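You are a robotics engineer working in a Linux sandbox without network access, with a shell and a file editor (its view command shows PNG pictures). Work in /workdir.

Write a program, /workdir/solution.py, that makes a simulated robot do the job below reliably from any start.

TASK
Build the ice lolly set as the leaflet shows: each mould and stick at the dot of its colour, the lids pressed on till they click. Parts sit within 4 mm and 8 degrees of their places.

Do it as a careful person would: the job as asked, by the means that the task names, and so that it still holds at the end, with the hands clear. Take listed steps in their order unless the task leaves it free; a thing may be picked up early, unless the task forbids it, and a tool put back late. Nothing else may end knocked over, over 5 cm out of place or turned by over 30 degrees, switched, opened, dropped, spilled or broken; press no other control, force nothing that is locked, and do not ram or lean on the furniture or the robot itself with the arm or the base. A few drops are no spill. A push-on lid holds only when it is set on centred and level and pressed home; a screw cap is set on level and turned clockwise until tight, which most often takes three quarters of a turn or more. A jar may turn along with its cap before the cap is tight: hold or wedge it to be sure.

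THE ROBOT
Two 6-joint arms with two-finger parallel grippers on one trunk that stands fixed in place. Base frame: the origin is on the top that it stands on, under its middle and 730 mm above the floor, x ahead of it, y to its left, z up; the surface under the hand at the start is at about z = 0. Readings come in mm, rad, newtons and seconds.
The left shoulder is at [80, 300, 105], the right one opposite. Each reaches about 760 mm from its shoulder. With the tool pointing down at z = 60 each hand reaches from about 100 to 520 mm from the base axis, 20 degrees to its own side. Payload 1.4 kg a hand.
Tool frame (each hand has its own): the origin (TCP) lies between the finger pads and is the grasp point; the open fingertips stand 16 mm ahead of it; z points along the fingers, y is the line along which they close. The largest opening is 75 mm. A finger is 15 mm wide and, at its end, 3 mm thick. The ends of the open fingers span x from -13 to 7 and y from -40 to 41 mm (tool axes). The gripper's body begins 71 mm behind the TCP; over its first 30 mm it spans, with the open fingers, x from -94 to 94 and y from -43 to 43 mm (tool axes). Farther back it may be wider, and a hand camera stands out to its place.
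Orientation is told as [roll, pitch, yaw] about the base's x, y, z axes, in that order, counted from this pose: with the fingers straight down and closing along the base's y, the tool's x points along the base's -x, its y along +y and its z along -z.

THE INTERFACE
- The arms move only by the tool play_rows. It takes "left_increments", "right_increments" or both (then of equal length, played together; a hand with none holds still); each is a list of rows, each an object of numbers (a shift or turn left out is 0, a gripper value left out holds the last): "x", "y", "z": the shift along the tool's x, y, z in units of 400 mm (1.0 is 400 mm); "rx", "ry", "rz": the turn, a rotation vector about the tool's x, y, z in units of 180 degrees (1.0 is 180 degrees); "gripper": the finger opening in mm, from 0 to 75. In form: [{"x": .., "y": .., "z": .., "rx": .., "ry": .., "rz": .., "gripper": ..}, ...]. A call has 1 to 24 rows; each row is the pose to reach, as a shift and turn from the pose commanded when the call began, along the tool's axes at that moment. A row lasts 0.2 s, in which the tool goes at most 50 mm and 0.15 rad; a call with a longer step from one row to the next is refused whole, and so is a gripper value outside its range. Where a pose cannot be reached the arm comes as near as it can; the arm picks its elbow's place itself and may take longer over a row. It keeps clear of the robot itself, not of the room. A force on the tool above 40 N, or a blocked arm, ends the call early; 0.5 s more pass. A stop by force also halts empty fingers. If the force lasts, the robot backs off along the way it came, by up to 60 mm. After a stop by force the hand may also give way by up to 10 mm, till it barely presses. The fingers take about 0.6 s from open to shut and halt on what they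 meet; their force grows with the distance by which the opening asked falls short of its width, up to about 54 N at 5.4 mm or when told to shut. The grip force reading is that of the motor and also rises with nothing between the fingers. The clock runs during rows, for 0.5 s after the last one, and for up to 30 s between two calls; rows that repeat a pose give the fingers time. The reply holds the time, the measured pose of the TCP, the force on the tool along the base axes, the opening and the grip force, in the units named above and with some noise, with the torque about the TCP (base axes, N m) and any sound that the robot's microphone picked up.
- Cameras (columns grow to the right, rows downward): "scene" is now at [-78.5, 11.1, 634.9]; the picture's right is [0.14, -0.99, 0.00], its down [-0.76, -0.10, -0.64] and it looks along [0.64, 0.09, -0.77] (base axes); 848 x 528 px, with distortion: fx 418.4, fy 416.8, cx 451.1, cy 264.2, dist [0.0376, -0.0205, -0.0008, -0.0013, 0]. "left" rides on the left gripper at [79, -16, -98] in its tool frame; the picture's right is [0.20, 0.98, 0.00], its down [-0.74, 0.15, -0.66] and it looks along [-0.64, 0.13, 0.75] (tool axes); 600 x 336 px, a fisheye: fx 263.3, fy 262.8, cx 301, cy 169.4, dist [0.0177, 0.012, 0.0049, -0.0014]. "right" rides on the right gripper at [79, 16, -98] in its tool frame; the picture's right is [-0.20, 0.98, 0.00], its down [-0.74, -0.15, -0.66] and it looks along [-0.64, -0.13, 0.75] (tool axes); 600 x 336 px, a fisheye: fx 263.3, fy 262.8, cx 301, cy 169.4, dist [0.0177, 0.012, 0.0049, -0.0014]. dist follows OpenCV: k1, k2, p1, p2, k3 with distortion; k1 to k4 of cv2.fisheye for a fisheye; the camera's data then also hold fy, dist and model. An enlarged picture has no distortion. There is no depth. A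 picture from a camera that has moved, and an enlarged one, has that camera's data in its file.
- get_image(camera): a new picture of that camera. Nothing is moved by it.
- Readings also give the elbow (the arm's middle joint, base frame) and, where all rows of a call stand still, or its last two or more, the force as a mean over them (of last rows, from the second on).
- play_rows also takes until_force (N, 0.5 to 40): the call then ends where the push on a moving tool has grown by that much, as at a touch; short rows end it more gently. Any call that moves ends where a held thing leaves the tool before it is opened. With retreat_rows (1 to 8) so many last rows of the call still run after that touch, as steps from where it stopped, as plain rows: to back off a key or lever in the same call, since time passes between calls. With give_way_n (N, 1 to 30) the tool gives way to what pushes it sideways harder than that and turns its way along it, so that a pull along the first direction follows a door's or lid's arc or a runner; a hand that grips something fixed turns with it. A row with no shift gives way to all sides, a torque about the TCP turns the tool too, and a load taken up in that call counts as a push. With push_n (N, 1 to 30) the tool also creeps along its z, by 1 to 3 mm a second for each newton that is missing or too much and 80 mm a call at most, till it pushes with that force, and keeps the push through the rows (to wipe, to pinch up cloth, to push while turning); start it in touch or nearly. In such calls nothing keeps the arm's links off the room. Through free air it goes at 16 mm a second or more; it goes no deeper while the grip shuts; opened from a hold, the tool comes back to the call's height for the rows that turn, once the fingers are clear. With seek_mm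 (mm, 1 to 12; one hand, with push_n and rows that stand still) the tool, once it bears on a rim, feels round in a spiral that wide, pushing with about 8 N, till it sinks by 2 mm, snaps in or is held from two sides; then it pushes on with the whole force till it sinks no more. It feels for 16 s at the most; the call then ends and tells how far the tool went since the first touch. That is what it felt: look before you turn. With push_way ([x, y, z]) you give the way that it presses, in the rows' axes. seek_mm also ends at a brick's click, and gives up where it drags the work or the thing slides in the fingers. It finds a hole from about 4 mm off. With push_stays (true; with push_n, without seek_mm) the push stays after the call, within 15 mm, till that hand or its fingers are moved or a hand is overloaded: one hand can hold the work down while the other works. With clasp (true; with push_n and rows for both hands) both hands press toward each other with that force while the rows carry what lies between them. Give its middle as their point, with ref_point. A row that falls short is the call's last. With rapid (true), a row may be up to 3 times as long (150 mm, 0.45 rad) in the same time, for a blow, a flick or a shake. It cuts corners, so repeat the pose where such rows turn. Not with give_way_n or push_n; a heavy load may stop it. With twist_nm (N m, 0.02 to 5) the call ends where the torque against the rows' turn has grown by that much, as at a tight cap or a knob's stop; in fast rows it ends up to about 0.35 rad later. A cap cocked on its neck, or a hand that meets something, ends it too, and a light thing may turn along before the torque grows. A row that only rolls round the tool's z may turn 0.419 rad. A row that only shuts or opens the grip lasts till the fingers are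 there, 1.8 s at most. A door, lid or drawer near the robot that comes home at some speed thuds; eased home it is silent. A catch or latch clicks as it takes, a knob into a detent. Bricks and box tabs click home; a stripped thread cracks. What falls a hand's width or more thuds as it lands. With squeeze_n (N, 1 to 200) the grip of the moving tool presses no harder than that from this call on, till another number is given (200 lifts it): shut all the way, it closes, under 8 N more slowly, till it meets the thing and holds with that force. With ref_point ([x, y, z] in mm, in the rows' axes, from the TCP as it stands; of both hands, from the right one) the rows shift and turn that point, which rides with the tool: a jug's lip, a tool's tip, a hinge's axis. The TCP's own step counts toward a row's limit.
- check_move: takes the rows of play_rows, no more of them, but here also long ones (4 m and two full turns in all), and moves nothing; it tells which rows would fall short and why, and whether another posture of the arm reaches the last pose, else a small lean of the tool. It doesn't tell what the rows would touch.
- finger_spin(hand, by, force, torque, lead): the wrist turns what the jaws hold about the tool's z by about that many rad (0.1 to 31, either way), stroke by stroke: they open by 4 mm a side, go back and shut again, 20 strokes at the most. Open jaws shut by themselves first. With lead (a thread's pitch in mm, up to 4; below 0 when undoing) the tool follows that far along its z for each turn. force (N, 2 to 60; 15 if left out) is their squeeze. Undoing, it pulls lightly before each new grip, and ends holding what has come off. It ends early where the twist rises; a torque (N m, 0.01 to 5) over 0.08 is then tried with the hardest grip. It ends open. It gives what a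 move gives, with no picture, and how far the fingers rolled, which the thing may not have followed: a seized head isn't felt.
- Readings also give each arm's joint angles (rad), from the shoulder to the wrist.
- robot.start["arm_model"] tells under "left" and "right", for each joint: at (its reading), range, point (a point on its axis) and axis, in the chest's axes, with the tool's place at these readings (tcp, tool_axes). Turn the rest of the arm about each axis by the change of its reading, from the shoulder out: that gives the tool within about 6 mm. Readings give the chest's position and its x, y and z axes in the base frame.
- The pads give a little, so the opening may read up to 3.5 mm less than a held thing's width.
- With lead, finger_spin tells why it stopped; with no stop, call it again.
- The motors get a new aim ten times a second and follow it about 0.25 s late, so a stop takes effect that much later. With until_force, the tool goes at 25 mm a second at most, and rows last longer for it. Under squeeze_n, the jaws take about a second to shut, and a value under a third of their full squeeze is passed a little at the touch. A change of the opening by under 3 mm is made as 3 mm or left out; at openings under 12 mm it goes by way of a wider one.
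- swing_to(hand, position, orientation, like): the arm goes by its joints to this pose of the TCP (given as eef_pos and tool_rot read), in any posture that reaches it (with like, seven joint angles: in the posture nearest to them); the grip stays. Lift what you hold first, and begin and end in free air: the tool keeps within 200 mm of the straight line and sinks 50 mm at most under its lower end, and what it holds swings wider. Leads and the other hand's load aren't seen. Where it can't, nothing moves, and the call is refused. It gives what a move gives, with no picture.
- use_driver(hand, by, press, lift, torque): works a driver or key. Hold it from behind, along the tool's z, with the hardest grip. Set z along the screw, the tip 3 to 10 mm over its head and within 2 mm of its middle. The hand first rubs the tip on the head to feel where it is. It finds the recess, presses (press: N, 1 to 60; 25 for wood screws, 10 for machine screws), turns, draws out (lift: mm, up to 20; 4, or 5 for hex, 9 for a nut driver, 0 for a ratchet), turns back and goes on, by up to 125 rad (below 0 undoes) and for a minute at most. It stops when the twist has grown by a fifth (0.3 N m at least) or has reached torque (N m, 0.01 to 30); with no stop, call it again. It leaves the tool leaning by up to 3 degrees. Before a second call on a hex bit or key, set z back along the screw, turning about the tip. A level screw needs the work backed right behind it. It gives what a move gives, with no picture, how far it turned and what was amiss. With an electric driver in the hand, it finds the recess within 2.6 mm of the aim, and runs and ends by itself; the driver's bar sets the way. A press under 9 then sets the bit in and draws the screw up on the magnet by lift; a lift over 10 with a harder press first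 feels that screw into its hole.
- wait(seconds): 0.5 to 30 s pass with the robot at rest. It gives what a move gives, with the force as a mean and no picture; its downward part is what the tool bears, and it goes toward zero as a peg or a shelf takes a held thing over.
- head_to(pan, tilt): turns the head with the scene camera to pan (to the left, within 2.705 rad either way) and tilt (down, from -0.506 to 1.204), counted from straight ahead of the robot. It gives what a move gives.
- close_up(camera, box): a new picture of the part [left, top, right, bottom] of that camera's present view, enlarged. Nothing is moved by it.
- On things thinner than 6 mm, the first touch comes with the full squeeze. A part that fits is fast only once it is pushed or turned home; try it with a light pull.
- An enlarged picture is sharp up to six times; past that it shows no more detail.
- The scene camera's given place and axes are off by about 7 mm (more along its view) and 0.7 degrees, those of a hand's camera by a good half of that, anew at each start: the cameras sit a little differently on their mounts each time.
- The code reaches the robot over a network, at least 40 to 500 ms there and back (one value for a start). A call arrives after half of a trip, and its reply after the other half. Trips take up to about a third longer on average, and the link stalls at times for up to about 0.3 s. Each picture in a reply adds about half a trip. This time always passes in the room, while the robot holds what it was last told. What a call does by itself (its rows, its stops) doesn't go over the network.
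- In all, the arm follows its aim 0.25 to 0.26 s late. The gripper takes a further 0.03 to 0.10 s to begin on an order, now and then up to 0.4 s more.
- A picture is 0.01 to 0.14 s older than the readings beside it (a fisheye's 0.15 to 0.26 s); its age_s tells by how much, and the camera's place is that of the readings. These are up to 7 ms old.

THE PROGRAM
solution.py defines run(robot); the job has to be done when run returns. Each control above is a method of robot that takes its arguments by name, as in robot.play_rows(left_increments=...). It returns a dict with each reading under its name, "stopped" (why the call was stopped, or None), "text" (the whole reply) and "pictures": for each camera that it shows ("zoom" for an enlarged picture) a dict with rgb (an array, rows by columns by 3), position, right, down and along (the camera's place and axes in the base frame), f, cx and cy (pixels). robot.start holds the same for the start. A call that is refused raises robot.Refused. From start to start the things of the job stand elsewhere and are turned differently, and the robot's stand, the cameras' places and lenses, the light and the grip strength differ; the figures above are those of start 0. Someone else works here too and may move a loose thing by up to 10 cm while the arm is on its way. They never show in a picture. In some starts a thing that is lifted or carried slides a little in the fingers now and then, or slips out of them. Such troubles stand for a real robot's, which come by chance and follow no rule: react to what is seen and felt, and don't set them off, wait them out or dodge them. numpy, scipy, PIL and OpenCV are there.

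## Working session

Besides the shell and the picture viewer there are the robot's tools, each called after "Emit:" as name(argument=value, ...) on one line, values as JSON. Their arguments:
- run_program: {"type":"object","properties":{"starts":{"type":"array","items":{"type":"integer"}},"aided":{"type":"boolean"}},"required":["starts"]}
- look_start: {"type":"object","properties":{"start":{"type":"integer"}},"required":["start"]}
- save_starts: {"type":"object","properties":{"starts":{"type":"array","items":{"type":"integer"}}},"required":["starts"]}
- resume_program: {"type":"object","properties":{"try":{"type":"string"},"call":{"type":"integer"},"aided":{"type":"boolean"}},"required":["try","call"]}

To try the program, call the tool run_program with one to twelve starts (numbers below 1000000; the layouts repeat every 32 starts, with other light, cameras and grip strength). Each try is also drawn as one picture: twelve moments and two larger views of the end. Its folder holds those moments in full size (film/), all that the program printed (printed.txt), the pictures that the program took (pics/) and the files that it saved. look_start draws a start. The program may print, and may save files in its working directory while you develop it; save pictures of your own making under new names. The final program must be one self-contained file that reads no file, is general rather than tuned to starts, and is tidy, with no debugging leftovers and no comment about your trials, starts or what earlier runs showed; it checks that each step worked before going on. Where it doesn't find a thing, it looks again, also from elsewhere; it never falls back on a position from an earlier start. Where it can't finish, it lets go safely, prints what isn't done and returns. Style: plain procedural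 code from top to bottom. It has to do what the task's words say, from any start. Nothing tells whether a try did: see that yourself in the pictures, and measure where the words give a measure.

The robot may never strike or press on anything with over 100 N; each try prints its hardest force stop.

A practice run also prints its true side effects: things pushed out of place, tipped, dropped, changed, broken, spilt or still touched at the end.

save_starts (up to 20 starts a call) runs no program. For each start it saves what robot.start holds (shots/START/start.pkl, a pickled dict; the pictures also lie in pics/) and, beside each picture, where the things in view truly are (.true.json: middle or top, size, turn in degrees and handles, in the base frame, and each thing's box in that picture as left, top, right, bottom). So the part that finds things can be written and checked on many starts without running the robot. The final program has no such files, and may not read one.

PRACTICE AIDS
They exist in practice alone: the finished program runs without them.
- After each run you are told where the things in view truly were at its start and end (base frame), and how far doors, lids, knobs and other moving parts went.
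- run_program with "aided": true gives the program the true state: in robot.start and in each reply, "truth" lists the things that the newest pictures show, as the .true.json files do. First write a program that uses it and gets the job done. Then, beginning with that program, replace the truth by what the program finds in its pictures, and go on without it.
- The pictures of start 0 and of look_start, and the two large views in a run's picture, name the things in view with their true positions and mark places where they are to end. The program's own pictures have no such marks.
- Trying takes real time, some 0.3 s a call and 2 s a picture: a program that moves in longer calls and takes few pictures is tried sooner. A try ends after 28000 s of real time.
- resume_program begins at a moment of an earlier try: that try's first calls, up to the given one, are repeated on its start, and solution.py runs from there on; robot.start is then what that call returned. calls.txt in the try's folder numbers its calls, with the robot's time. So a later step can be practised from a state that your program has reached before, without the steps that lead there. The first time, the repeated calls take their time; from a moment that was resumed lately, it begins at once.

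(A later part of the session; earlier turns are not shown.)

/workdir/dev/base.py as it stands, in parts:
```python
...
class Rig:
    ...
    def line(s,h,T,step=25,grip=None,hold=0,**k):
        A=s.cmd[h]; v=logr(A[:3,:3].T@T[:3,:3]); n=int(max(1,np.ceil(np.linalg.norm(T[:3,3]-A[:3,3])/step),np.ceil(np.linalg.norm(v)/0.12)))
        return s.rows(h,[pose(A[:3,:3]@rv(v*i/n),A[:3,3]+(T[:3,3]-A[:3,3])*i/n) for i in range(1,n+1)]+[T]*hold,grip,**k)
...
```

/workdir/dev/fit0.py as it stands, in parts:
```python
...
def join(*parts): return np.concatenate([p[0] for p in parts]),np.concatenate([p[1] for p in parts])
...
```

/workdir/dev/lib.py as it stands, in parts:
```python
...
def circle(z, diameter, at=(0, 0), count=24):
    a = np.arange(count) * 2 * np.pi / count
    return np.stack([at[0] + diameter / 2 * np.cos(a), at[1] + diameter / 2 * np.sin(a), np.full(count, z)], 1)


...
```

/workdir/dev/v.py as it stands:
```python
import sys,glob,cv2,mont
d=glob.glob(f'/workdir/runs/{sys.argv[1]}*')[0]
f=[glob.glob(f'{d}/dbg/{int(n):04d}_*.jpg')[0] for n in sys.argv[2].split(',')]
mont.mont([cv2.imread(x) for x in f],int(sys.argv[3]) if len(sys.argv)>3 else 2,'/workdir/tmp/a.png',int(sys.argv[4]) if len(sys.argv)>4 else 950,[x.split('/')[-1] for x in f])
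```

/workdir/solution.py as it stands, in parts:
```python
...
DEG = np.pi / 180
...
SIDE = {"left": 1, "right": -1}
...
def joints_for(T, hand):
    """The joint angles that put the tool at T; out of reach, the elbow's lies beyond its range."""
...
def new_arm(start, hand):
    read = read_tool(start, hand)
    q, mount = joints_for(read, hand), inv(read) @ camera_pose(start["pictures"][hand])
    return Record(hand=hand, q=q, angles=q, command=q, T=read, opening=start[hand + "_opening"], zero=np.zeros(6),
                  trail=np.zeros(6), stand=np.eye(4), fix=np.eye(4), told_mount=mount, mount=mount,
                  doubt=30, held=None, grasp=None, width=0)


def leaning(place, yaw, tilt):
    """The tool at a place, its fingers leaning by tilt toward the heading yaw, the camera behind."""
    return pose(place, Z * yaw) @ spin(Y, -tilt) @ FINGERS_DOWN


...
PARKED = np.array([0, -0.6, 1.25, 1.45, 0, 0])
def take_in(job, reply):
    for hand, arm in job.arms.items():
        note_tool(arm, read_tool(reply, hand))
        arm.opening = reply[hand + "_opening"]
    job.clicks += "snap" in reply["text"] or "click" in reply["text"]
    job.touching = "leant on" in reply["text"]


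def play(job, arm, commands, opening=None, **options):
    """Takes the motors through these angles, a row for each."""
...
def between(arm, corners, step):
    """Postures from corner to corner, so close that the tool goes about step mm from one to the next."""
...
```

```bash
cd /workdir; grep -v "route\|settle\|fingers [0-9]" runs/024_start0/log.txt | cut -c1-250 | sed 's/hand \[[^]]*\] |//' | head -150
```

```text
[465 0s 2r] PLAN white lid [453.3 247.   16.5] yaw 62.9 tilt 0.1 m 1.00/139 x 60 left cost 2.7 skew False tilt 20 ['48 [-5.3  0.  19.2] [ 0.3  0.  -0.9]'] 
[470 633s 7r]   look pick  [-0.3 -0.1  0.1  0.2 -0.  -0. ] | lid 0.99/430
[479 643s 14r]   look see_held  [ 0.4 -0.6 -0.5 -0.7 -0.1  0.3] | lid 0.81/253
[483 651s 21r]   stand [ 0.2  0.8  0.  -0.   0.  -0.2] 0.30
[485 651s 24r]   look aim  [-0.1 -0.   0.1 -0.2  0.1 -0.1] [ 0.1 -0.  -0.  -0.   0.   0. ] [-0.8  0.5  0.1  0.3 -0.1 -0.5] | lid 0.85/177 base 0.48/282 mould 0.91/187 deck 0.99/652
[488 654s 26r]   look aim  [ 0.3 -0.  -0.3  0.1  0.2  0.1] [ 0.   0.1 -0.   0.   0.   0. ] [ 0.1 -0.  -0.  -0.1 -0.1  0. ] | lid 0.80/139 base 0.41/363 mould 0.89/105 deck 0.99/615
[498 667s 36r] ['stopped', 'text', 't', 'left_eef_pos', 'left_tool_rot', 'left_force', 'left_moment', 'left_opening', 'left_grip_force', 'left_joint angles', 'left_elbow', 'right_eef_pos', 'right_tool_rot', 'right_force', 'right_moment', 'right_openi
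[498 667s 36r]    TEXT ['heard: snap']
[499 669s 37r]     press 20 moved [-0.   1.1 -1.3] clicks 1
[503 672s 40r]   look place  [ 0.2 -1.1 -0.1 -0.1 -0.   0.2] | lid 0.89/232 mould 0.86/76
[503 672s 40r] PLACED white lid [335.   -9.4  88.6] yaw -80.8 tilt 0.1 m 0.89/232 off [ 0.4 -0.5  0.1]
[503 672s 41r] PLAN white lid [397.2 265.8  16.5] yaw 0.2 tilt 0.2 m 1.00/146 x 20 left cost 2.7 skew False tilt 20 ['48 [-5.3  0.  19.2] [ 0.3  0.  -0.9]'] 
[507 679s 45r]   look pick  [-0.6 -0.2  0.6  0.2  0.2  0.1] | lid 0.98/432
[517 690s 52r]   look see_held  [-0.2 -0.5 -0.1 -0.   0.   0. ] | lid 0.82/262
[520 695s 58r]   stand [-0.1 -0.4 -0.  -0.   0.   0.2] 0.33
[522 695s 60r]   look aim  [-0.   0.   0.1  0.  -0.1  0. ] [ 0.5 -0.2  0.   0.   0.  -0. ] [-0.6  1.8  0.4  0.4 -0.4  0.3] | lid 0.82/135 base 0.52/524 mould 0.82/205 deck 0.98/946
[526 700s 64r]   look aim  [ 0.2 -0.1 -0.2 -0.   0.2 -0. ] [-0.1 -0.1  0.   0.   0.   0. ] [0.4 0.2 0.  0.1 0.3 0.2] | lid 0.80/74 base 0.45/571 mould 0.74/104 deck 0.99/760
[538 715s 76r]     press 20 moved [-0.7 -1.4  0.5] clicks 1
[540 721s 83r]     press 30 moved [ 1.2 -1.4 -1.1] clicks 1
[542 728s 91r]     press 38 moved [-0.2 -1.4 -0.5] clicks 1
[544 728s 93r]   look aim  [-0.   0.1 -0.1  0.4 -1.6  0.2] [-0.1  1.1 -0.  -0.   0.   0. ] [ 0.9 -0.7 -0.1  0.2  0.4 -0.4] | lid 0.81/100 base 0.40/596 mould 0.41/117 deck 0.62/742
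[544 728s 93r] FAILED white lid [332.1  24.   94.3] yaw -81.8 tilt 4.7 m 0.81/100 off [6.7 1.4 5.8]
[544 728s 93r] STUCK <run_path>.Stuck: the seat of the white lid is not as it was
[553 744s 107r]   look put_down  [ 0.3  1.4  0.2 -0.3  0.1 -0.2] | lid 0.94/291
[554 749s 110r] PLAN white lid [192.7 -22.2   9.6] yaw -100.2 tilt 0.4 m 0.94/291 x 20 left cost 2.4 skew False tilt 20 ['48 [-5.3  0.  19.2] [ 0.3  0.  -0.9]'] 
[558 756s 114r]   look pick  [ 0.  -0.  -0.1  0.1  0.1 -0.1] | lid 0.98/303
[567 766s 120r]   look see_held  [-0.8 -0.3  0.3  0.4 -0.2  0.3] | lid 0.84/176
[570 770s 124r]   stand [-0.1 -0.5  0.  -0.   0.   0.1] 0.31
[572 770s 126r]   look aim  [-0.1  0.   0.1 -0.2  0.2 -0.1] [ 0.  0.  0. -0.  0. -0.] [-1.1  1.   0.1  0.8 -0.6  0.4] | lid 0.87/155 base 0.52/543 mould 0.91/183 deck 0.97/916
[576 774s 130r]   look aim  [ 0.4 -0.2 -0.5 -0.1  0.2 -0.1] [ 0.2 -0.1  0.  -0.   0.   0. ] [ 0.1  0.  -0.1  0.1  0.1  0.1] | lid 0.79/79 base 0.43/569 mould 0.87/97 deck 0.97/825
[583 780s 135r]   look aim  [ 0.1 -0.  -0.1 -0.1 -0.1 -0.1] [ 0.2 -0.2  0.  -0.   0.  -0. ] [-0.  -0.1  0.   0.   0.2 -0.2] | lid 0.76/82 base 0.43/572 mould 0.85/104 deck 0.97/826
[592 792s 143r] ['stopped', 'text', 't', 'left_eef_pos', 'left_tool_rot', 'left_force', 'left_moment', 'left_opening', 'left_grip_force', 'left_joint angles', 'left_elbow', 'right_eef_pos', 'right_tool_rot', 'right_force', 'right_moment', 'right_open
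[592 792s 143r]    TEXT ['heard: snap']
[593 793s 145r]     press 20 moved [-0.1  0.8 -0.9] clicks 2
[597 796s 148r]   look place  [-0.1 -0.7 -0.1 -0.1 -0.1  0.3] | lid 0.92/171 mould 0.79/68
[597 796s 148r] PLACED white lid [328.3  30.7  88.4] yaw -80.6 tilt 0.5 m 0.92/171 off [-0.8 -0.6 -0.1]
[597 796s 149r] PLAN white lid [343.2 265.7  16.5] yaw 0.2 tilt 0.1 m 1.00/149 x -20 left cost 2.7 skew False tilt 10 ['48 [-3.7  0.  20. ] [ 0.2  0.  -1. ]'] 
[601 804s 153r]   look pick  [-0.7 -0.2  0.7  0.3  0.1  0.1] | lid 0.99/422
[610 814s 160r]   look see_held  [-0.4 -0.5  0.1  0.1  0.1 -0.2] | lid 0.93/276
[613 820s 165r]   stand [-0.4  0.3  0.  -0.   0.   0. ] 0.33
[615 820s 167r]   look aim  [ 0.6  0.   2.5 -0.2  0.4  0.2] [ 0.1 -0.1  0.  -0.   0.  -0. ] [-0.3  0.9  0.  -0.1 -0.3  0.1] | lid 0.76/119 base 0.52/640 mould 0.67/159 deck 0.97/978
[619 824s 171r]   look aim  [ 0.1 -0.  -0.1  0.   0.   0. ] [ 0.2 -0.2  0.  -0.   0.   0. ] [-0.6  1.  -0.1 -1.  -0.4  0.1] | lid 0.76/71 base 0.47/547 mould 0.51/101 deck 0.97/846
[619 824s 171r] FAILED white lid [321.4  70.9  99.2] yaw -81.0 tilt 0.2 m 0.76/71 off [-1.5 -0.9 10.7]
[619 824s 171r] STUCK <run_path>.Stuck: the seat of the white lid is not as it was
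[629 839s 183r]   look put_down  [ 0.4  1.5  2.8 -0.4  0.2 -0.5] | lid 0.99/290
[630 845s 185r] PLAN white lid [169.5 -24.    9. ] yaw -37.4 tilt 0.3 m 0.99/290 x -20 left cost 2.3 skew False tilt 10 ['48 [-3.7  0.  20. ] [ 0.2  0.  -1. ]'] 
[634 852s 189r]   look pick  [-0.   0.1  0.2  0.  -0.   0.1] | lid 1.00/337
[639 860s 192r] STUCK <run_path>.Stuck: the fingers missed the white lid
[641 867s 196r] PLAN white lid [169.5 -23.9   9.3] yaw -37.3 tilt 0.2 m 1.00/337 x -20 left cost 2.5 skew False tilt 10 ['48 [-3.7  0.  20. ] [ 0.2  0.  -1. ]'] 
[645 873s 200r]   look pick  [ 7.5 -5.6  0.4 -0.9  1.1 -1.4] | lid 0.15/312
[645 873s 200r] STUCK <run_path>.Stuck: the white lid has moved
[646 879s 202r] PLAN white lid [192.5 -41.5   8. ] yaw -37.5 tilt 0.4 m 0.87/232 x -20 left cost 3.4 skew False tilt 0 ['48 [-2.   0.  20.5] [ 0.  0. -1.]'] 
[650 885s 206r]   look pick  [ 7.2 -0.1  0.7  0.1  0.1  0.1] | lid 0.99/322
[658 894s 212r]   look see_held  [-1.2 -0.5  0.   0.5 -0.3  0.4] | lid 0.85/266
[661 899s 217r]   stand [-0.3  0.4  0.  -0.   0.  -0. ] 0.31
[663 899s 219r]   look aim  [-0.2  0.1  0.2 -0.2  0.2 -0.2] [ 0. -0.  0. -0.  0.  0.] [ 0.7 -1.2  0.2  0.7  0.2 -0.1] | lid 0.71/122 base 0.47/485 mould 0.73/145 deck 0.98/968
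[667 903s 222r]   look aim  [ 0.2 -0.  -0.2 -0.1  0.  -0.1] [ 0.2 -0.2  0.  -0.   0.   0. ] [-0.3  0.1 -0.  -0.9 -0.3  0.1] | lid 0.84/103 base 0.46/539 mould 0.67/94 deck 0.97/856
[678 916s 230r] ['stopped', 'text', 't', 'left_eef_pos', 'left_tool_rot', 'left_force', 'left_moment', 'left_opening', 'left_grip_force', 'left_joint angles', 'left_elbow', 'right_eef_pos', 'right_tool_rot', 'right_force', 'right_moment', 'right_open
[678 916s 230r]    TEXT ['heard: snap']
[679 918s 231r]     press 20 moved [-1.4  0.2 -1.1] clicks 3
[683 921s 234r]   look place  [ 1.5  0.2  0.9  0.2 -0.3  0. ] | lid 0.94/155 mould 0.59/74
[683 921s 234r] PLACED white lid [321.5  70.6  90.1] yaw -80.6 tilt 0.2 m 0.94/155 off [-1.1 -1.   1.6]
[683 921s 235r] PLAN white lid [289.2 265.5  16.5] yaw 0.1 tilt 0.1 m 1.00/155 x -60 left cost 2.7 skew False tilt 10 ['48 [-3.7  0.  20. ] [ 0.2  0.  -1. ]'] 
[687 928s 237r]   look pick  [-0.6 -0.3  0.9  0.2  0.1  0.1] | lid 0.98/443
[696 938s 244r]   look see_held  [-0.5 -0.5  0.3  0.  -0.   0.1] | lid 0.86/301
[700 946s 250r]   stand [-0.4  0.2  0.  -0.   0.   0. ] 0.30
[702 946s 252r]   look aim  [-0.2  0.1  0.2 -0.1  0.  -0.2] [ 0.2 -0.2  0.  -0.   0.  -0. ] [ 0.4  0.6  0.2  0.1 -0.5 -0.6] | lid 0.87/100 base 0.54/477 mould 0.79/159 deck 0.98/761
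[706 950s 256r]   look aim  [ 0.1 -0.  -0.2  0.1  0.1  0.1] [ 0.1 -0.2  0.  -0.   0.   0. ] [-0.8  0.8 -0.1 -1.3  0.3 -0.2] | lid 0.80/75 base 0.42/503 mould 0.66/107 deck 0.98/662
[717 963s 265r] ['stopped', 'text', 't', 'left_eef_pos', 'left_tool_rot', 'left_force', 'left_moment', 'left_opening', 'left_grip_force', 'left_joint angles', 'left_elbow', 'right_eef_pos', 'right_tool_rot', 'right_force', 'right_moment', 'right_open
[717 963s 265r]    TEXT ['heard: snap']
[718 964s 266r]     press 20 moved [-0.1 -0.  -1. ] clicks 4
[722 967s 270r]   look place  [-0.5 -0.9  1.4  0.6  0.  -0.1] | lid 0.92/169 mould 0.65/74
[722 967s 270r] PLACED white lid [315.6 109.9  90. ] yaw -80.9 tilt 0.4 m 0.92/169 off [-0.8 -0.3  1.4]
[722 967s 270r] PLAN white lid [235.2 265.3  16.5] yaw 0.1 tilt 0.2 m 1.00/160 x -100 left cost 3.1 skew False tilt 20 ['48 [ 1.5  0.  20.6] [-0.3  0.  -0.9]'] 
[726 975s 274r]   look pick  [-0.6 -0.4  0.8  0.1  0.3  0.1] | lid 0.98/438
[733 983s 280r]   look see_held  [-0.6 -0.5  0.3 -0.1  0.2  0.2] | lid 0.98/333
[737 995s 289r]   stand [-0.4  0.9  0.   0.   0.  -0.3] 0.40
[739 995s 291r]   look aim  [-0.1  0.  -0.  -0.1 -0.2 -0.2] [-0.1  0.   0.  -0.   0.   0.1] [-0.4 -0.5  0.2  0.3 -0.6  0.3] | lid 0.98/203 base 0.53/438 mould 0.65/112 deck 0.89/569
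[743 999s 294r]   look aim  [ 0.1  0.  -0.1 -0.1 -0.1 -0. ] [-0.  0. -0.  0.  0.  0.] [ 0.  -0.1  0.   0.2  0.1  0.1] | lid 0.99/205 base 0.49/466 mould 0.48/60 deck 0.97/524
[743 999s 294r] FAILED white lid [309.6 147.9 100.7] yaw -261.2 tilt 0.3 m 0.99/205 off [ 1.3 -1.5 12.2]
[743 999s 294r] STUCK <run_path>.Stuck: the seat of the white lid is not as it was
[756 1023s 311r]   look put_down  [ 0.   0.7  1.9  1.  -2.   1. ] | lid 1.00/162
[758 1032s 314r] PLAN white lid [186.5 108.6   8.4] yaw -131.9 tilt 2.5 m 1.00/162 x -100 left cost 2.4 skew False tilt 8 ['48 [-3.7  0.  20. ] [ 0.2  0.  -1. ]'] 
[762 1038s 318r]   look pick  [-0.1  0.5  0.2 -1.2  2.7 -0.7] | lid 0.99/211
[772 1049s 325r]   look see_held  [-0.8 -0.6 -0.5 -0.3  0.3 -0.2] | lid 0.91/160
[775 1053s 329r]   stand [ 0.1 -0.   0.   0.   0.  -0.1] 0.43
[777 1053s 331r]   look aim  [-0.6  0.2  0.7  0.5 -1.4 -0.1] [-0.1  0.1  0.   0.   0.   0.1] [ 0.   0.5 -0.1 -0.1 -0.   0.5] | lid 0.85/110 base 0.36/421 mould 0.81/177 deck 0.97/611
[780 1057s 334r]   look aim  [ 0.5 -0.1 -0.6 -0.5  1.4  0.1] [ 0.1 -0.1 -0.   0.   0.   0. ] [-0.4  1.1 -0.1 -1.3 -0.  -0.1] | lid 0.83/76 base 0.36/428 mould 0.37/94 deck 0.98/487
[780 1057s 334r] FAILED white lid [310.7 152.  103.2] yaw -81.0 tilt 1.8 m 0.83/76 off [-2.6  0.3 14.7]
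[780 1057s 334r] STUCK <run_path>.Stuck: the seat of the white lid is not as it was
[789 1072s 346r]   look put_down  [-0.5  1.7 -0.8 -0.2  0.4 -0.8] | lid 1.00/354
[790 1078s 348r] PLAN white lid [155.8 -52.3  10.3] yaw -58.6 tilt 0.4 m 1.00/354 x -100 left cost 2.0 skew False tilt 20 ['48 [-5.3  0.  19.2] [ 0.3  0.  -0.9]'] 
[794 1084s 352r]   look pick  [ 0.1 -0.1 -0.4 -0.  -0.  -0. ] | lid 1.00/221
[804 1095s 359r]   look see_held  [-1.6 -0.2  0.6  0.  -0.4 -0.1] | lid 0.86/156
[807 1100s 364r]   stand [ 0.   0.   0.   0.   0.  -0.1] 0.42
[809 1100s 366r]   look aim  [-0.  -0.1 -0.  -0.3  0.2 -0.2] [-0.1  0.1  0.  -0.   0.   0. ] [ 0.4 -1.2  0.   1.3  0.  -0. ] | lid 0.79/131 base 0.41/435 mould 0.81/191 deck 0.95/632
[813 1104s 370r]   look aim  [ 0.  -0.   0.1 -0.2 -0.1 -0.2] [ 0.  0. -0.  0.  0.  0.] [ 0.2 -0.  -0.  -0.1 -0.2 -0.1] | lid 0.76/94 base 0.44/457 mould 0.70/107 deck 0.97/579
[819 1113s 376r] ['stopped', 'text', 't', 'left_eef_pos', 'left_tool_rot', 'left_force', 'left_moment', 'left_opening', 'left_grip_force', 'left_joint angles', 'left_elbow', 'right_eef_pos', 'right_tool_rot', 'right_force', 'right_moment', 'right_ope
[819 1113s 376r]    TEXT ['heard: snap']
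[820 1114s 378r]     press 20 moved [-0.3  0.1 -0.8] clicks 5
[824 1118s 381r]   look place  [-0.3  0.9  0.9 -0.  -0.3 -0.6] | lid 0.98/191 mould 0.65/77
[824 1118s 381r] PLACED white lid [309.7 149.8  89.6] yaw -81.7 tilt 0.5 m 0.98/191 off [-0.6 -1.2  1. ]
[824 1118s 381r] PLAN purple stick [235.2 342.8  58.1] yaw -181.3 tilt 1.8 m 0.88/142 x 60 right cost 1.8 skew False tilt 59 ['10 [ 0.   9.7 84.3] [ 0.  -0.9 -0.5]'] 
[831 1133s 388r]   look pick  [-2.5 -1.8  0.7 -0.7 -0.3 -5.6] | stick 0.90/212
[842 1145s 397r]   look see_held  [-0.5  0.6 -1.1  3.8  0.4  2.9] | stick 0.45/275
[842 1145s 397r] STUCK <run_path>.Stuck: the purple stick does not show in the fingers
[843 1148s 399r]    TEXT ['right hand out of reach, approached as far as the arm can: row 4 (row 4: the arm would meet the other arm; short by 5.0 mm and 0.0 rad)']
[854 1173s 429r]   look put_down  [-0.3  1.6 -0.5 -1.4 -0.8 -0.9] | stick 0.13/325
[857 1179s 433r] survey ('scene',) missing []
[857 1179s 433r]     purple stick [177.7 264.4  49.4] yaw 9.8 tilt 6.3 m 0.90/128
[857 1179s 433r] PLAN purple stick [177.7 264.4  49.4] yaw 9.8 tilt 6.3 m 0.90/128 x 60 right cost 1.3 skew False tilt 34 ['10 [ 0.  -8.  87.4] [ 0.   0.6 -0.8]'] 
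[864 1195s 444r]   look pick  [-1.  -6.5  0.9  4.8  0.7  5.8] | stick 0.76/224
[875 1207s 453r]   look see_held  [-3.5 -0.7 -2.9 -1.3  2.8 -0.7] | stick 0.72/241
[879 1216s 462r] FAILED purple stick [328.1  -9.4 164. ] yaw -80.9 tilt 0.8 m 0.79/222 off [-33.8 -57.2  79. ]
[879 1216s 462r] STUCK <run_path>.Stuck: the stand is not to be seen
[889 1232s 477r]   look put_down  [-2.1 -6.2  1.3 -1.2 -2.  -6.3] | stick 0.84/312
[890 1239s 479r] ['stopped', 'text', 't', 'left_eef_pos', 'left_tool_rot', 'left_force', 'left_moment', 'left_opening', 'left_grip_force', 'left_joint angles', 'left_elbow', 'right_eef_pos', 'right_tool_rot', 'right_force', 'right_moment', 'right_ope
[890 1239s 479r]    TEXT ['heard: thud']
[891 1240s 480r] PLAN purple stick [199.9  76.8  49.3] yaw -13.4 tilt 2.4 m 0.84/312 x 60 right cost 1.5 skew False tilt 40 ['10 [ 0.  -8.  87.4] [ 0.   0.6 -0.8]'] 
[895 1246s 484r]   look pick  [ 1.5  0.5  0.1  0.2  0.5 -2.8] | stick 0.04/301
[895 1246s 484r] STUCK <run_path>.Stuck: the purple stick is not where it was
[898 1252s 488r] survey ('scene',) missing []
[898 1252s 488r]     purple stick [103.1 114.1 -30.5] yaw 19.4 tilt 39.7 m 0.75/162
[898 1252s 488r] PLAN yellow stick [342.8 343.   58.1] yaw -181.7 tilt 2.2 m 0.95/124 x 20 left cost 1.4 skew False tilt 28 ['24 [ 4.7  0.  85.2] [-0.5  0.  -0.9]'] 
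[902 1258s 492r]   look pick  [-0.4 -1.5 -0.4 -0.3 -1.4  0. ] | stick 0.10/299
[902 1258s 492r] STUCK <run_path>.Stuck: the yellow stick is not where it was
[903 1262s 494r] END NoneType: None
```

```bash
cd /workdir/dev; python3 v.py 024 522,526,544,619,743,780,831,842 2 950; sed -n '/^\[526/,/^\[544/p;/^\[630/,/^\[641/p;/^\[824/,/^\[843/p' ../runs/024_start0/log.txt | grep "settle\|fingers\|route" | cut -c1-200
```

```text
[531 706s 67r]     settle (0.45, 5) x 5 z 108.4 left [ 0.9  0.8 -0.8] 0.3deg F [-0.4 -0.3 -2.4]
[533 708s 69r]     settle (0.6, 2) x 2 z 104.4 left [-0.   1.1 -2.7] 0.5deg F [-2.1  1.9 -0.2]
[536 711s 72r]     settle (1.2, 3) x 3 z 96.9 left [-2.5  6.4 -6. ] 2.1deg F [-2.3  1.4  6.2]
[630 845s 185r]     route left 54 gaps 80 34 34 [-1.2  0.3  1.7  1.   0.1  0.5]
[632 852s 188r]     settle (3, 2) x 1 z 58.6 left [-0.4  0.3 -2.4] 0.5deg F [0.6 0.4 2.3]
[635 854s 190r]     settle (1.5, 3) x 1 z 45.8 left [-0.3  0.   0.5] 0.3deg F [-0.5  3.  -0.3]
[636 855s 191r]     settle (2, 1) x 1 z 25.8 left [-0.  -0.6 -0.1] 0.4deg F [-0.2  0.   1.4]
[637 856s 191r]     settle (0.8, 3) x 1 z 21.8 left [-0.3  0.1  0.4] 0.3deg F [-1.1  1.4  1.9]
[638 858s 192r]     fingers 0 45 -> 0.0 26.4
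[639 860s 192r]     fingers 60 -> 60.0 0.1
[639 860s 192r] STUCK <run_path>.Stuck: the fingers missed the white lid
[640 862s 193r]     route left 56 gaps 9 9 80 [ 0.  -0.6  1.2  1.4  0.   0. ]
[824 1118s 381r]     route left 43 gaps 28 28 80 [ 0.  -0.6  1.2  1.4  0.   0. ]
[825 1123s 383r]     route right 94 gaps 80 26 26 [1.2 0.9 0.8 0.4 0.3 0.1]
[829 1133s 387r]     settle (3, 2) x 2 z 130.4 left [ 2.3 -0.3  3.5] 0.4deg F [-2.4 -9.1 -1.8]
[834 1137s 390r]     settle (1.5, 3) x 3 z 118.3 left [-0.6  0.1  0.2] 0.4deg F [ 1.4  4.6 -0.4]
[835 1138s 390r]     settle (2, 1) x 1 z 98.3 left [ 0.4  0.9 -3.5] 0.2deg F [1.2 1.8 0.5]
[838 1141s 392r]     settle (0.8, 3) x 3 z 94.3 left [ 0.7 -0.3 -1.7] 0.5deg F [-1.8 -4.  -2.3]
[839 1143s 393r]     fingers 0 45 -> 9.2 42.2
[842 1145s 397r] STUCK <run_path>.Stuck: the purple stick does not show in the fingers
```

View /workdir/tmp/a.png

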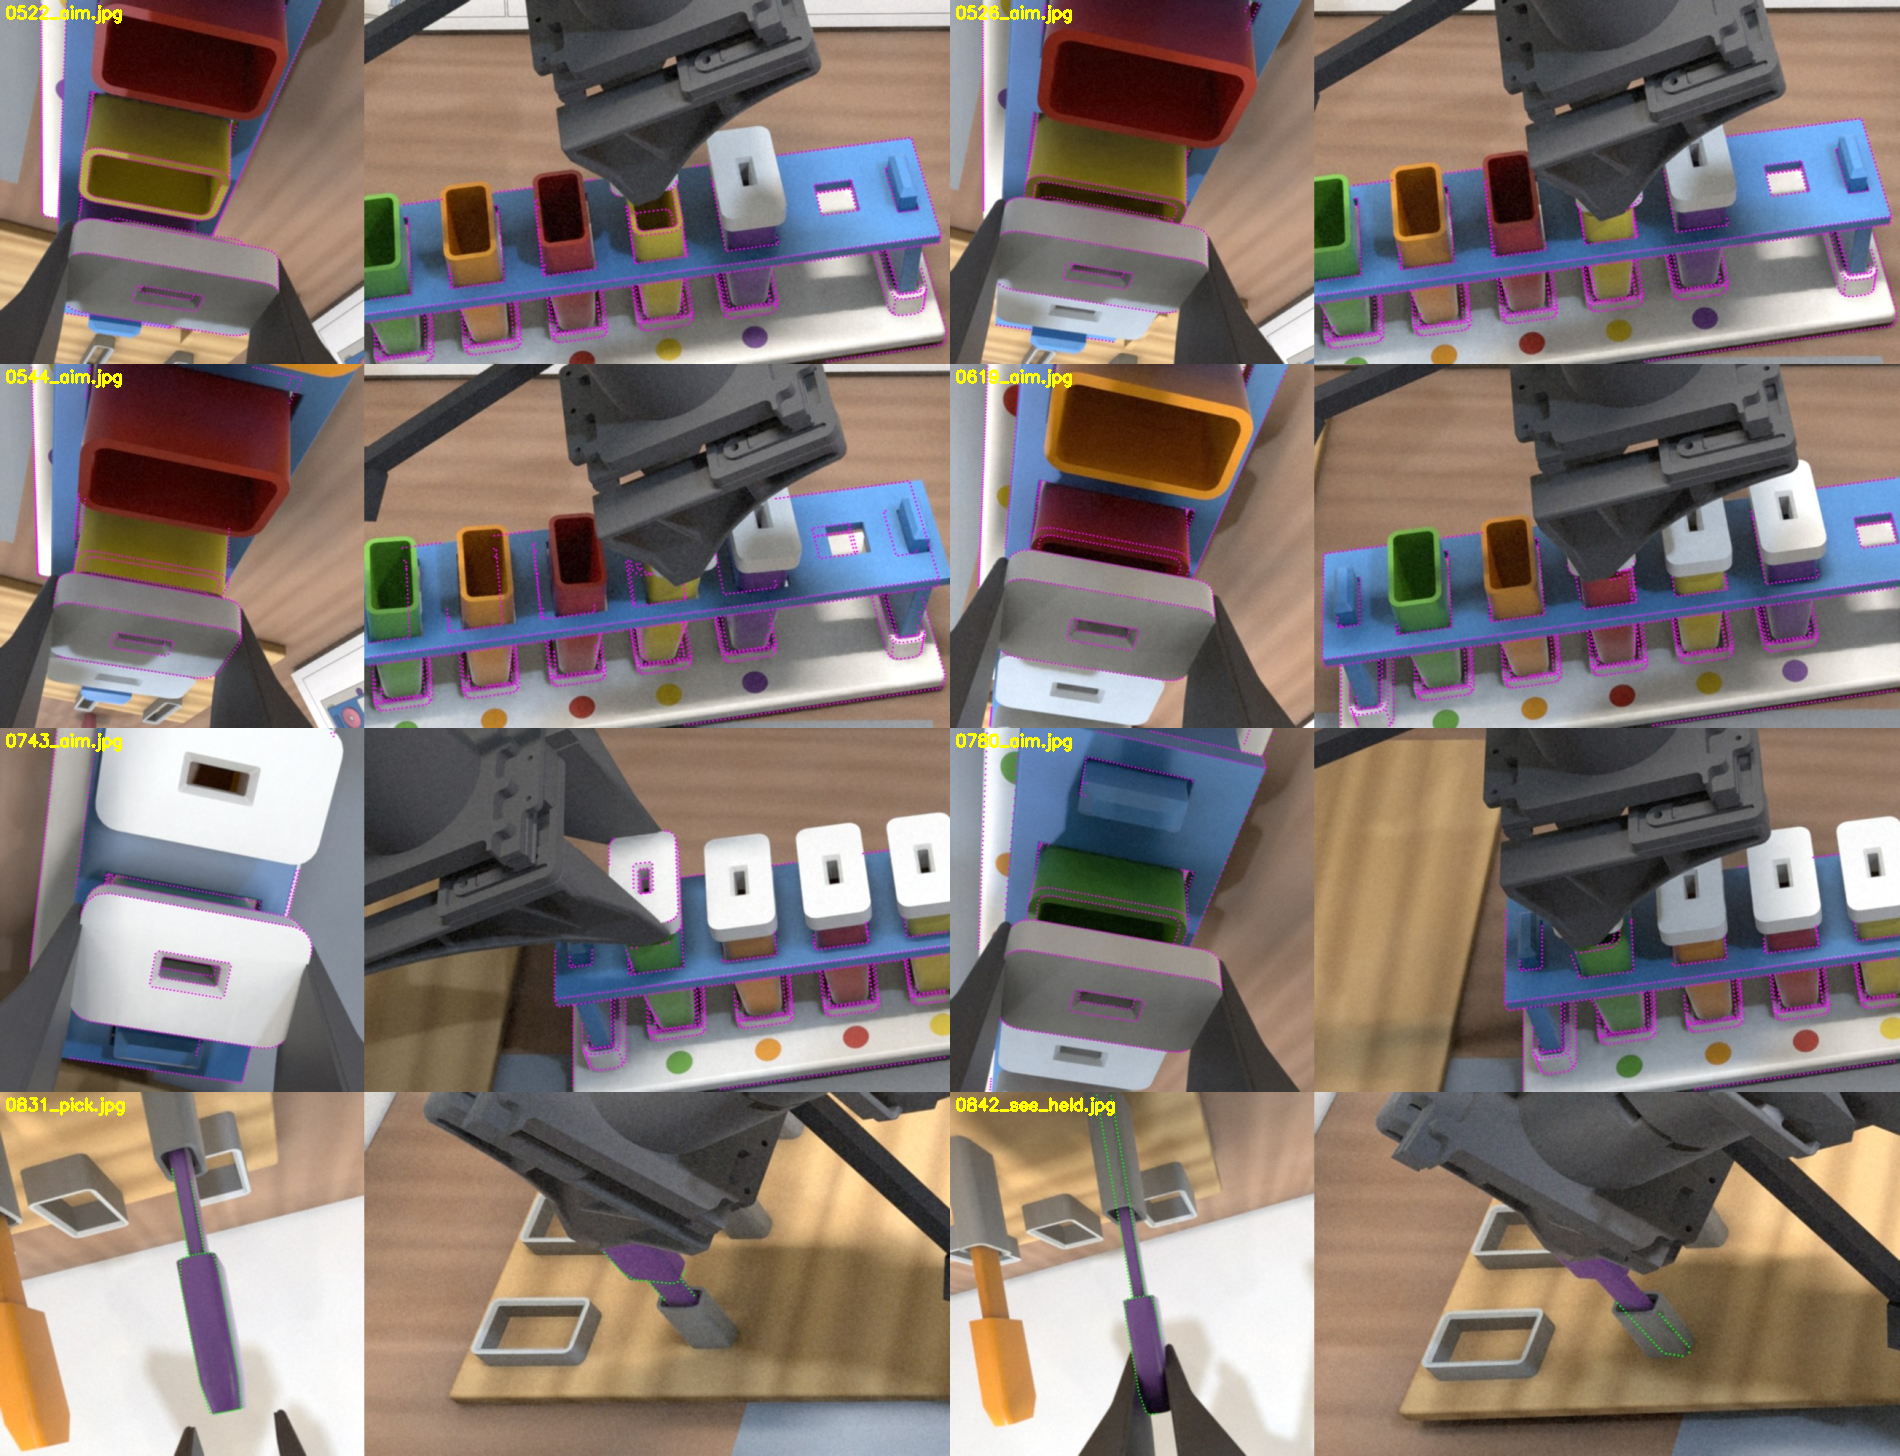

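```bash
cd /workdir/dev; cat > e9.py <<'EOF'
import pickle
def run(robot):
    job = Record(robot=robot, arms={hand: new_arm(robot.start, hand) for hand in SIDE}, clicks=0)
    rng = np.random.default_rng(1); L = []
    for hand, arm in job.arms.items():
        s = SIDE[hand]
        for place, yaw, tilt in (((330, 60 * s, 230), -1.4 * s, 0.35), ((300, 300 * s, 230), 0, 0.3), ((450, 0, 230), -0.5 * s, 0.6)):
            q0 = joints_for(leaning(place, yaw, tilt), hand)
            play(job, arm, between(arm, [arm.command, q0], 30)[1:])
            way = np.ones(6)
            for k in range(36):
                way = np.where(rng.random(6) < 0.3, -way, way)
                way = np.where(np.abs(arm.command - q0) > 0.07, -np.sign(arm.command - q0), way)
                step = way * rng.choice([0.1, 0.25, 0.5, 1, 2], 6) * DEG
                c0, qa = arm.command, arm.q
                play(job, arm, [arm.command + step])
                qb = arm.q
                if k % 6 == 5: take_in(job, robot.wait(seconds=1.5))
                L.append((hand, c0, qa, arm.command, qb, arm.q))
        play(job, arm, between(arm, [arm.command, PARKED], 30)[1:])
    pickle.dump(L, open('fric.pkl', 'wb'))
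EOF
cat ../src/p*.py e9.py > ../solution.py
```

```text
(no output)
```

Emit:
run_program(starts=[0,3])

```text
start 0: the program ran to its end; ended at 311 s after 260 calls; force stops 0; side effects: none; picture: runs/025_start0/film.png
truly, at the start (base frame, mm): lolly stand base middle [322.0, 51.0, 13.0], turned -81.0 degrees; end frame middle [370.0, -266.0, 43.0], turned 0.0 degrees; end frame middle [435.0, -266.0, 43.0], turned 0.0 degrees; mould deck middle [340.0, -170.0, 24.0], turned 0.0 degrees; lolly mould middle [379.0, 516.0, 38.0], turned 46.0 degrees; lolly stick middle [393.0, 344.0, 58.0], turned 0.0 degrees; lolly mould middle [540.0, 356.0, 11.0], turned 164.0 degrees; lolly stick middle [287.0, 344.0, 58.0], turned 0.0 degrees; lolly mould middle [295.0, 473.0, 38.0], turned -112.0 degrees; lolly stick middle [449.0, 344.0, 58.0], turned 0.0 degrees; lolly mould middle [394.0, 418.0, 47.0], turned 0.0 degrees; lolly stick middle [341.0, 344.0, 58.0], turned 0.0 degrees; lolly mould middle [208.0, 483.0, 38.0], turned -105.0 degrees; lolly stick middle [233.0, 344.0, 58.0], turned 0.0 degrees; lolly filler middle [392.0, -364.0, 32.0], turned -83.0 degrees; drip lid middle [286.0, 266.0, 17.0], turned 0.0 degrees
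truly, at the end (base frame, mm): lolly stand base middle [322.0, 51.0, 13.0], turned -81.0 degrees; end frame middle [370.0, -266.0, 43.0], turned 0.0 degrees; end frame middle [435.0, -266.0, 43.0], turned 0.0 degrees; mould deck middle [340.0, -170.0, 24.0], turned 0.0 degrees; lolly mould middle [379.0, 516.0, 38.0], turned 46.0 degrees; lolly stick middle [393.0, 344.0, 58.0], turned 0.0 degrees; lolly mould middle [540.0, 356.0, 11.0], turned 164.0 degrees; lolly stick middle [287.0, 344.0, 58.0], turned 0.0 degrees; lolly mould middle [295.0, 473.0, 38.0], turned -112.0 degrees; lolly stick middle [449.0, 344.0, 58.0], turned 0.0 degrees; lolly mould middle [394.0, 418.0, 47.0], turned 0.0 degrees; lolly stick middle [341.0, 344.0, 58.0], turned 0.0 degrees; lolly mould middle [208.0, 483.0, 38.0], turned -105.0 degrees; lolly stick middle [233.0, 344.0, 58.0], turned 0.0 degrees; lolly filler middle [392.0, -364.0, 32.0], turned -83.0 degrees; drip lid middle [286.0, 266.0, 17.0], turned 0.0 degrees

start 3: the program ran to its end; ended at 299 s after 260 calls; force stops 0; side effects: none; picture: runs/025_start3/film.png
truly, at the start (base frame, mm): lolly stand base middle [373.0, -4.0, 13.0], turned -93.0 degrees; end frame middle [371.0, -357.0, 43.0], turned -18.0 degrees; end frame middle [433.0, -377.0, 43.0], turned -18.0 degrees; mould deck middle [372.0, -256.0, 24.0], turned -18.0 degrees; lolly mould middle [390.0, 368.0, 47.0], turned 0.0 degrees; lolly stick middle [443.0, 294.0, 58.0], turned 0.0 degrees; lolly mould middle [593.0, 366.0, 38.0], turned -46.0 degrees; lolly stick middle [337.0, 294.0, 58.0], turned 0.0 degrees; lolly mould middle [355.0, 467.0, 38.0], turned -18.0 degrees; lolly stick middle [499.0, 294.0, 58.0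], turned 0.0 degrees; lolly mould middle [444.0, 368.0, 47.0], turned 0.0 degrees; lolly stick middle [391.0, 294.0, 58.0], turned 0.0 degrees; lolly mould middle [289.0, 431.0, 38.0], turned -36.0 degrees; lolly stick middle [283.0, 294.0, 58.0], turned 0.0 degrees; lolly filler middle [653.0, -282.0, 32.0], turned -179.0 degrees; drip lid middle [336.0, 216.0, 17.0], turned 0.0 degrees
truly, at the end (base frame, mm): lolly stand base middle [373.0, -4.0, 13.0], turned -93.0 degrees; end frame middle [371.0, -357.0, 43.0], turned -18.0 degrees; end frame middle [433.0, -377.0, 43.0], turned -18.0 degrees; mould deck middle [372.0, -256.0, 24.0], turned -18.0 degrees; lolly mould middle [390.0, 368.0, 47.0], turned 0.0 degrees; lolly stick middle [443.0, 294.0, 58.0], turned 0.0 degrees; lolly mould middle [593.0, 366.0, 38.0], turned -46.0 degrees; lolly stick middle [337.0, 294.0, 58.0], turned 0.0 degrees; lolly mould middle [355.0, 467.0, 38.0], turned -18.0 degrees; lolly stick middle [499.0, 294.0, 58.0], turned 0.0 degrees; lolly mould middle [444.0, 368.0, 47.0], turned 0.0 degrees; lolly stick middle [391.0, 294.0, 58.0], turned 0.0 degrees; lolly mould middle [289.0, 431.0, 38.0], turned -36.0 degrees; lolly stick middle [283.0, 294.0, 58.0], turned 0.0 degrees; lolly filler middle [653.0, -282.0, 32.0], turned -179.0 degrees; drip lid middle [336.0, 216.0, 17.0], turned 0.0 degrees
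```

```bash
cd /workdir/dev; cat > t15.py <<'EOF'
import pickle,numpy as np,cv2
try:
    import matplotlib; matplotlib.use('Agg'); import matplotlib.pyplot as plt
except Exception as e: print(e); plt=None
W=300;H=260; img=np.full((4*H,6*W,3),255,np.uint8)
for r,(run,hand) in enumerate([(a,b) for a in('025_start0','025_start3') for b in('left','right')]):
    L=[l for l in pickle.load(open(f'/workdir/runs/{run}/fric.pkl','rb')) if l[0]==hand]
    c0,qa,c1,qb,qc=[np.degrees([l[i] for l in L]) for i in range(1,6)]
    for j in range(6):
        o=np.array([j*W+W//2,r*H+H//2]); cv2.line(img,(o[0]-140,o[1]),(o[0]+140,o[1]),(200,200,200)); cv2.line(img,(o[0],o[1]-120),(o[0],o[1]+120),(200,200,200))
        for y in(-1,1): cv2.line(img,(o[0]-140,o[1]+60*y),(o[0]+140,o[1]+60*y),(230,230,230))
        for k in range(len(L)):
            p=o+np.array([(qb[k,j]-qa[k,j])*60,-(c1[k,j]-qb[k,j])*60]); cv2.circle(img,tuple(np.int32(p)),2,[(0,0,255),(0,150,0),(255,0,0)][k//36],-1)
        cv2.putText(img,f'{run[4:]} {hand} j{j}',(j*W+5,r*H+15),0,.45,(0,0,0))
    print('creep after wait',np.round(np.abs(qc-qb)[5::6].max(0),2))
cv2.imwrite('/workdir/tmp/a.png',img)
EOF
python3 t15.py
```

```text
No module named 'matplotlib'
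creep after wait [0.16 0.12 0.21 0.14 0.16 0.1 ]
creep after wait [0.16 0.13 0.18 0.17 0.14 0.15]
creep after wait [0.13 0.13 0.35 0.17 0.13 0.22]
creep after wait [0.09 0.17 0.22 0.18 0.19 0.19]
```

View /workdir/tmp/a.png

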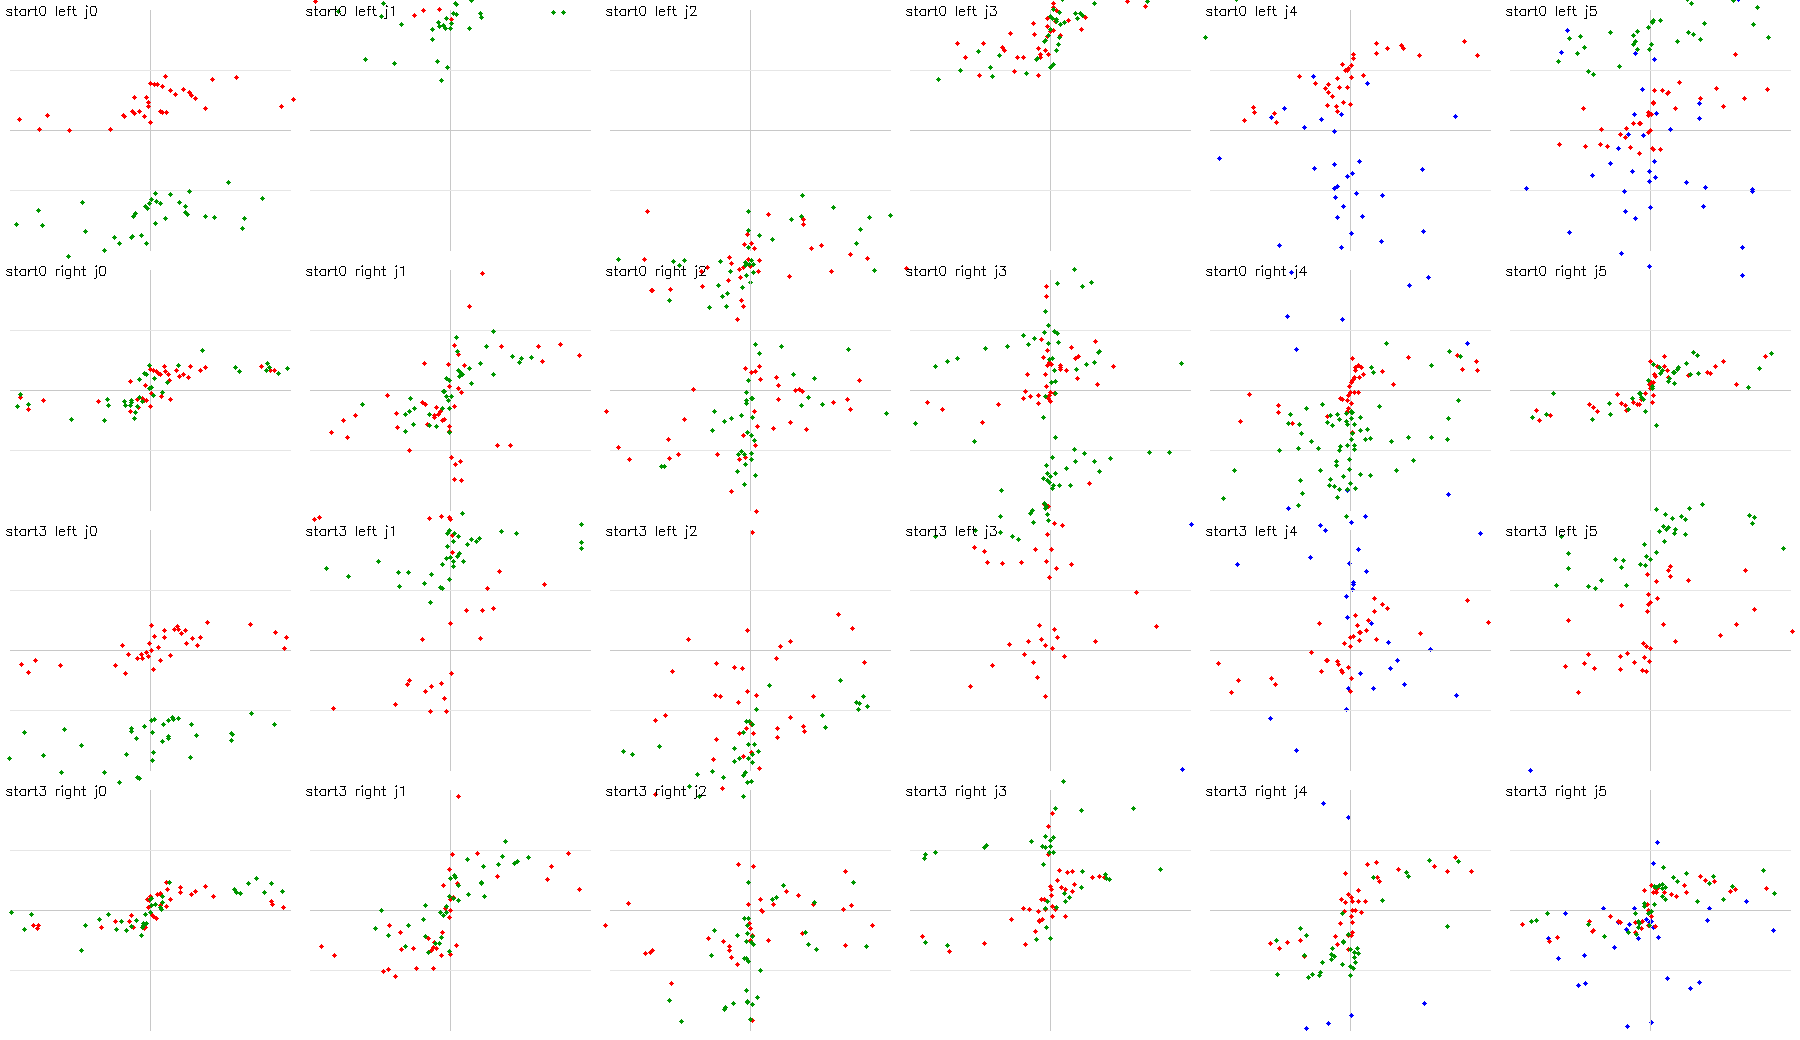

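```bash
cd /workdir/dev; cat > t16.py <<'EOF'
from emu import *
from scipy.optimize import least_squares
np.set_printoptions(precision=2)
def model(p,x):
    b,f,k=p; e=x-b; return e-(1-k)*np.clip(e,-f,f)
for run in('025_start0','025_start3'):
  for g in (0,1):
    L=[l for l in pickle.load(open(f'/workdir/runs/{run}/fric.pkl','rb')) if l[0]=='right'][36*g:36*g+36]
    c0,qa,c1,qb,qc=[np.degrees([l[i] for l in L]) for i in range(1,6)]
    out=[]
    for j in range(6):
        x=c1[:,j]-qa[:,j]; y=qb[:,j]-qa[:,j]
        r=least_squares(lambda p:model(p,x)-y,[0,.5,.2]); out.append(f'b{r.x[0]:.2f} f{r.x[1]:.2f} k{r.x[2]:.2f} e{r.fun.std():.2f}')
    print(run,g,' | '.join(out))
    if g==1:
        for j in (0,1,2): print('  creep',np.c_[(c1-qb)[5::6,j],(qc-qb)[5::6,j]].T.round(2).tolist())
EOF
python3 t16.py
```

```text
025_start0 0 b0.03 f0.49 k0.43 e0.10 | b0.19 f1.00 k0.25 e0.27 | b-0.62 f1.17 k0.45 e0.40 | b0.32 f1.34 k0.45 e0.24 | b-0.02 f0.57 k0.28 e0.12 | b0.03 f0.50 k0.33 e0.11
025_start0 1 b0.05 f0.64 k0.46 e0.11 | b0.06 f0.78 k0.33 e0.16 | b-0.55 f0.99 k0.21 e0.28 | b0.65 f1.35 k0.42 e0.43 | b-0.16 f0.68 k0.17 e0.22 | b0.01 f0.61 k0.41 e0.14
  creep [[-0.26, 0.41, -0.04, -0.25, 0.25, -0.17], [-0.03, -0.01, -0.03, -0.03, -0.0, 0.0]]
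  creep [[-0.02, -0.58, 0.19, 0.64, 0.53, 0.11], [-0.01, -0.05, -0.0, 0.03, -0.08, 0.0]]
  creep [[0.19, -0.43, -1.07, -1.28, -1.36, -0.14], [0.03, -0.14, 0.0, -0.05, 0.05, -0.0]]
025_start3 0 b-0.00 f0.42 k0.38 e0.09 | b0.07 f0.80 k0.03 e0.27 | b-0.37 f1.03 k0.48 e0.43 | b0.22 f1.42 k0.41 e0.20 | b0.04 f0.76 k0.16 e0.10 | b0.04 f0.37 k0.12 e0.09
025_start3 1 b0.05 f0.53 k0.41 e0.11 | b0.19 f0.99 k0.37 e0.17 | b-0.85 f0.87 k0.07 e0.28 | b0.74 f1.22 k0.45 e0.49 | b-0.19 f0.61 k-0.06 e0.24 | b0.09 f0.60 k0.39 e0.12
  creep [[-0.08, 0.23, 0.04, -0.03, 0.17, -0.33], [-0.02, 0.03, -0.05, 0.03, 0.08, -0.08]]
  creep [[-0.04, -0.43, 0.22, 0.85, 0.87, 0.22], [-0.03, 0.01, 0.07, -0.08, 0.02, 0.01]]
  creep [[0.13, -0.42, -1.52, -1.86, -1.63, -0.4], [0.05, -0.03, -0.09, 0.07, -0.04, -0.01]]
```

```bash
cd /workdir/dev; cat > e9.py <<'EOF'
import pickle
def run(robot):
    job = Record(robot=robot, arms={hand: new_arm(robot.start, hand) for hand in SIDE}, clicks=0)
    rng = np.random.default_rng(1); L = []; last = {}
    old = robot.play_rows
    class R:
        Refused = robot.Refused
        def play_rows(s, **k):
            last['r'] = r = old(**k)
            if 'short' in r['text']: print([l for l in r['text'].split('\n') if 'short' in l])
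            return r
    job.robot = R()
    for hand, arm in job.arms.items():
        s = SIDE[hand]
        for q0 in ([-0.8 * s, 0.3, 1.35, 1.0, 0.1, -0.5 * s], [0, -0.2, 1.8, 1.0, 0, 0]):
            q0 = np.array(q0)
            play(job, arm, between(arm, [arm.command, q0], 30)[1:])
            way = np.ones(6)
            for k in range(60):
                way = np.where(rng.random(6) < 0.3, -way, way)
                way = np.where(np.abs(arm.command - q0) > 0.07, -np.sign(arm.command - q0), way)
                step = way * rng.choice([0.1, 0.25, 0.5, 1, 2], 6) * DEG
                c0, qa = arm.command, arm.q
                n = 1 if k < 30 else 3
                play(job, arm, [arm.command + step * (i + 1) / n for i in range(n)])
                L.append((hand, c0, qa, arm.command, arm.q, np.array(last['r'][hand + '_joint angles'])[[0, 1, 3, 4, 5, 6]]))
        play(job, arm, between(arm, [arm.command, PARKED], 30)[1:])
    pickle.dump(L, open('fric.pkl', 'wb'))
EOF
cat ../src/p*.py e9.py > ../solution.py
```

```text
(no output)
```

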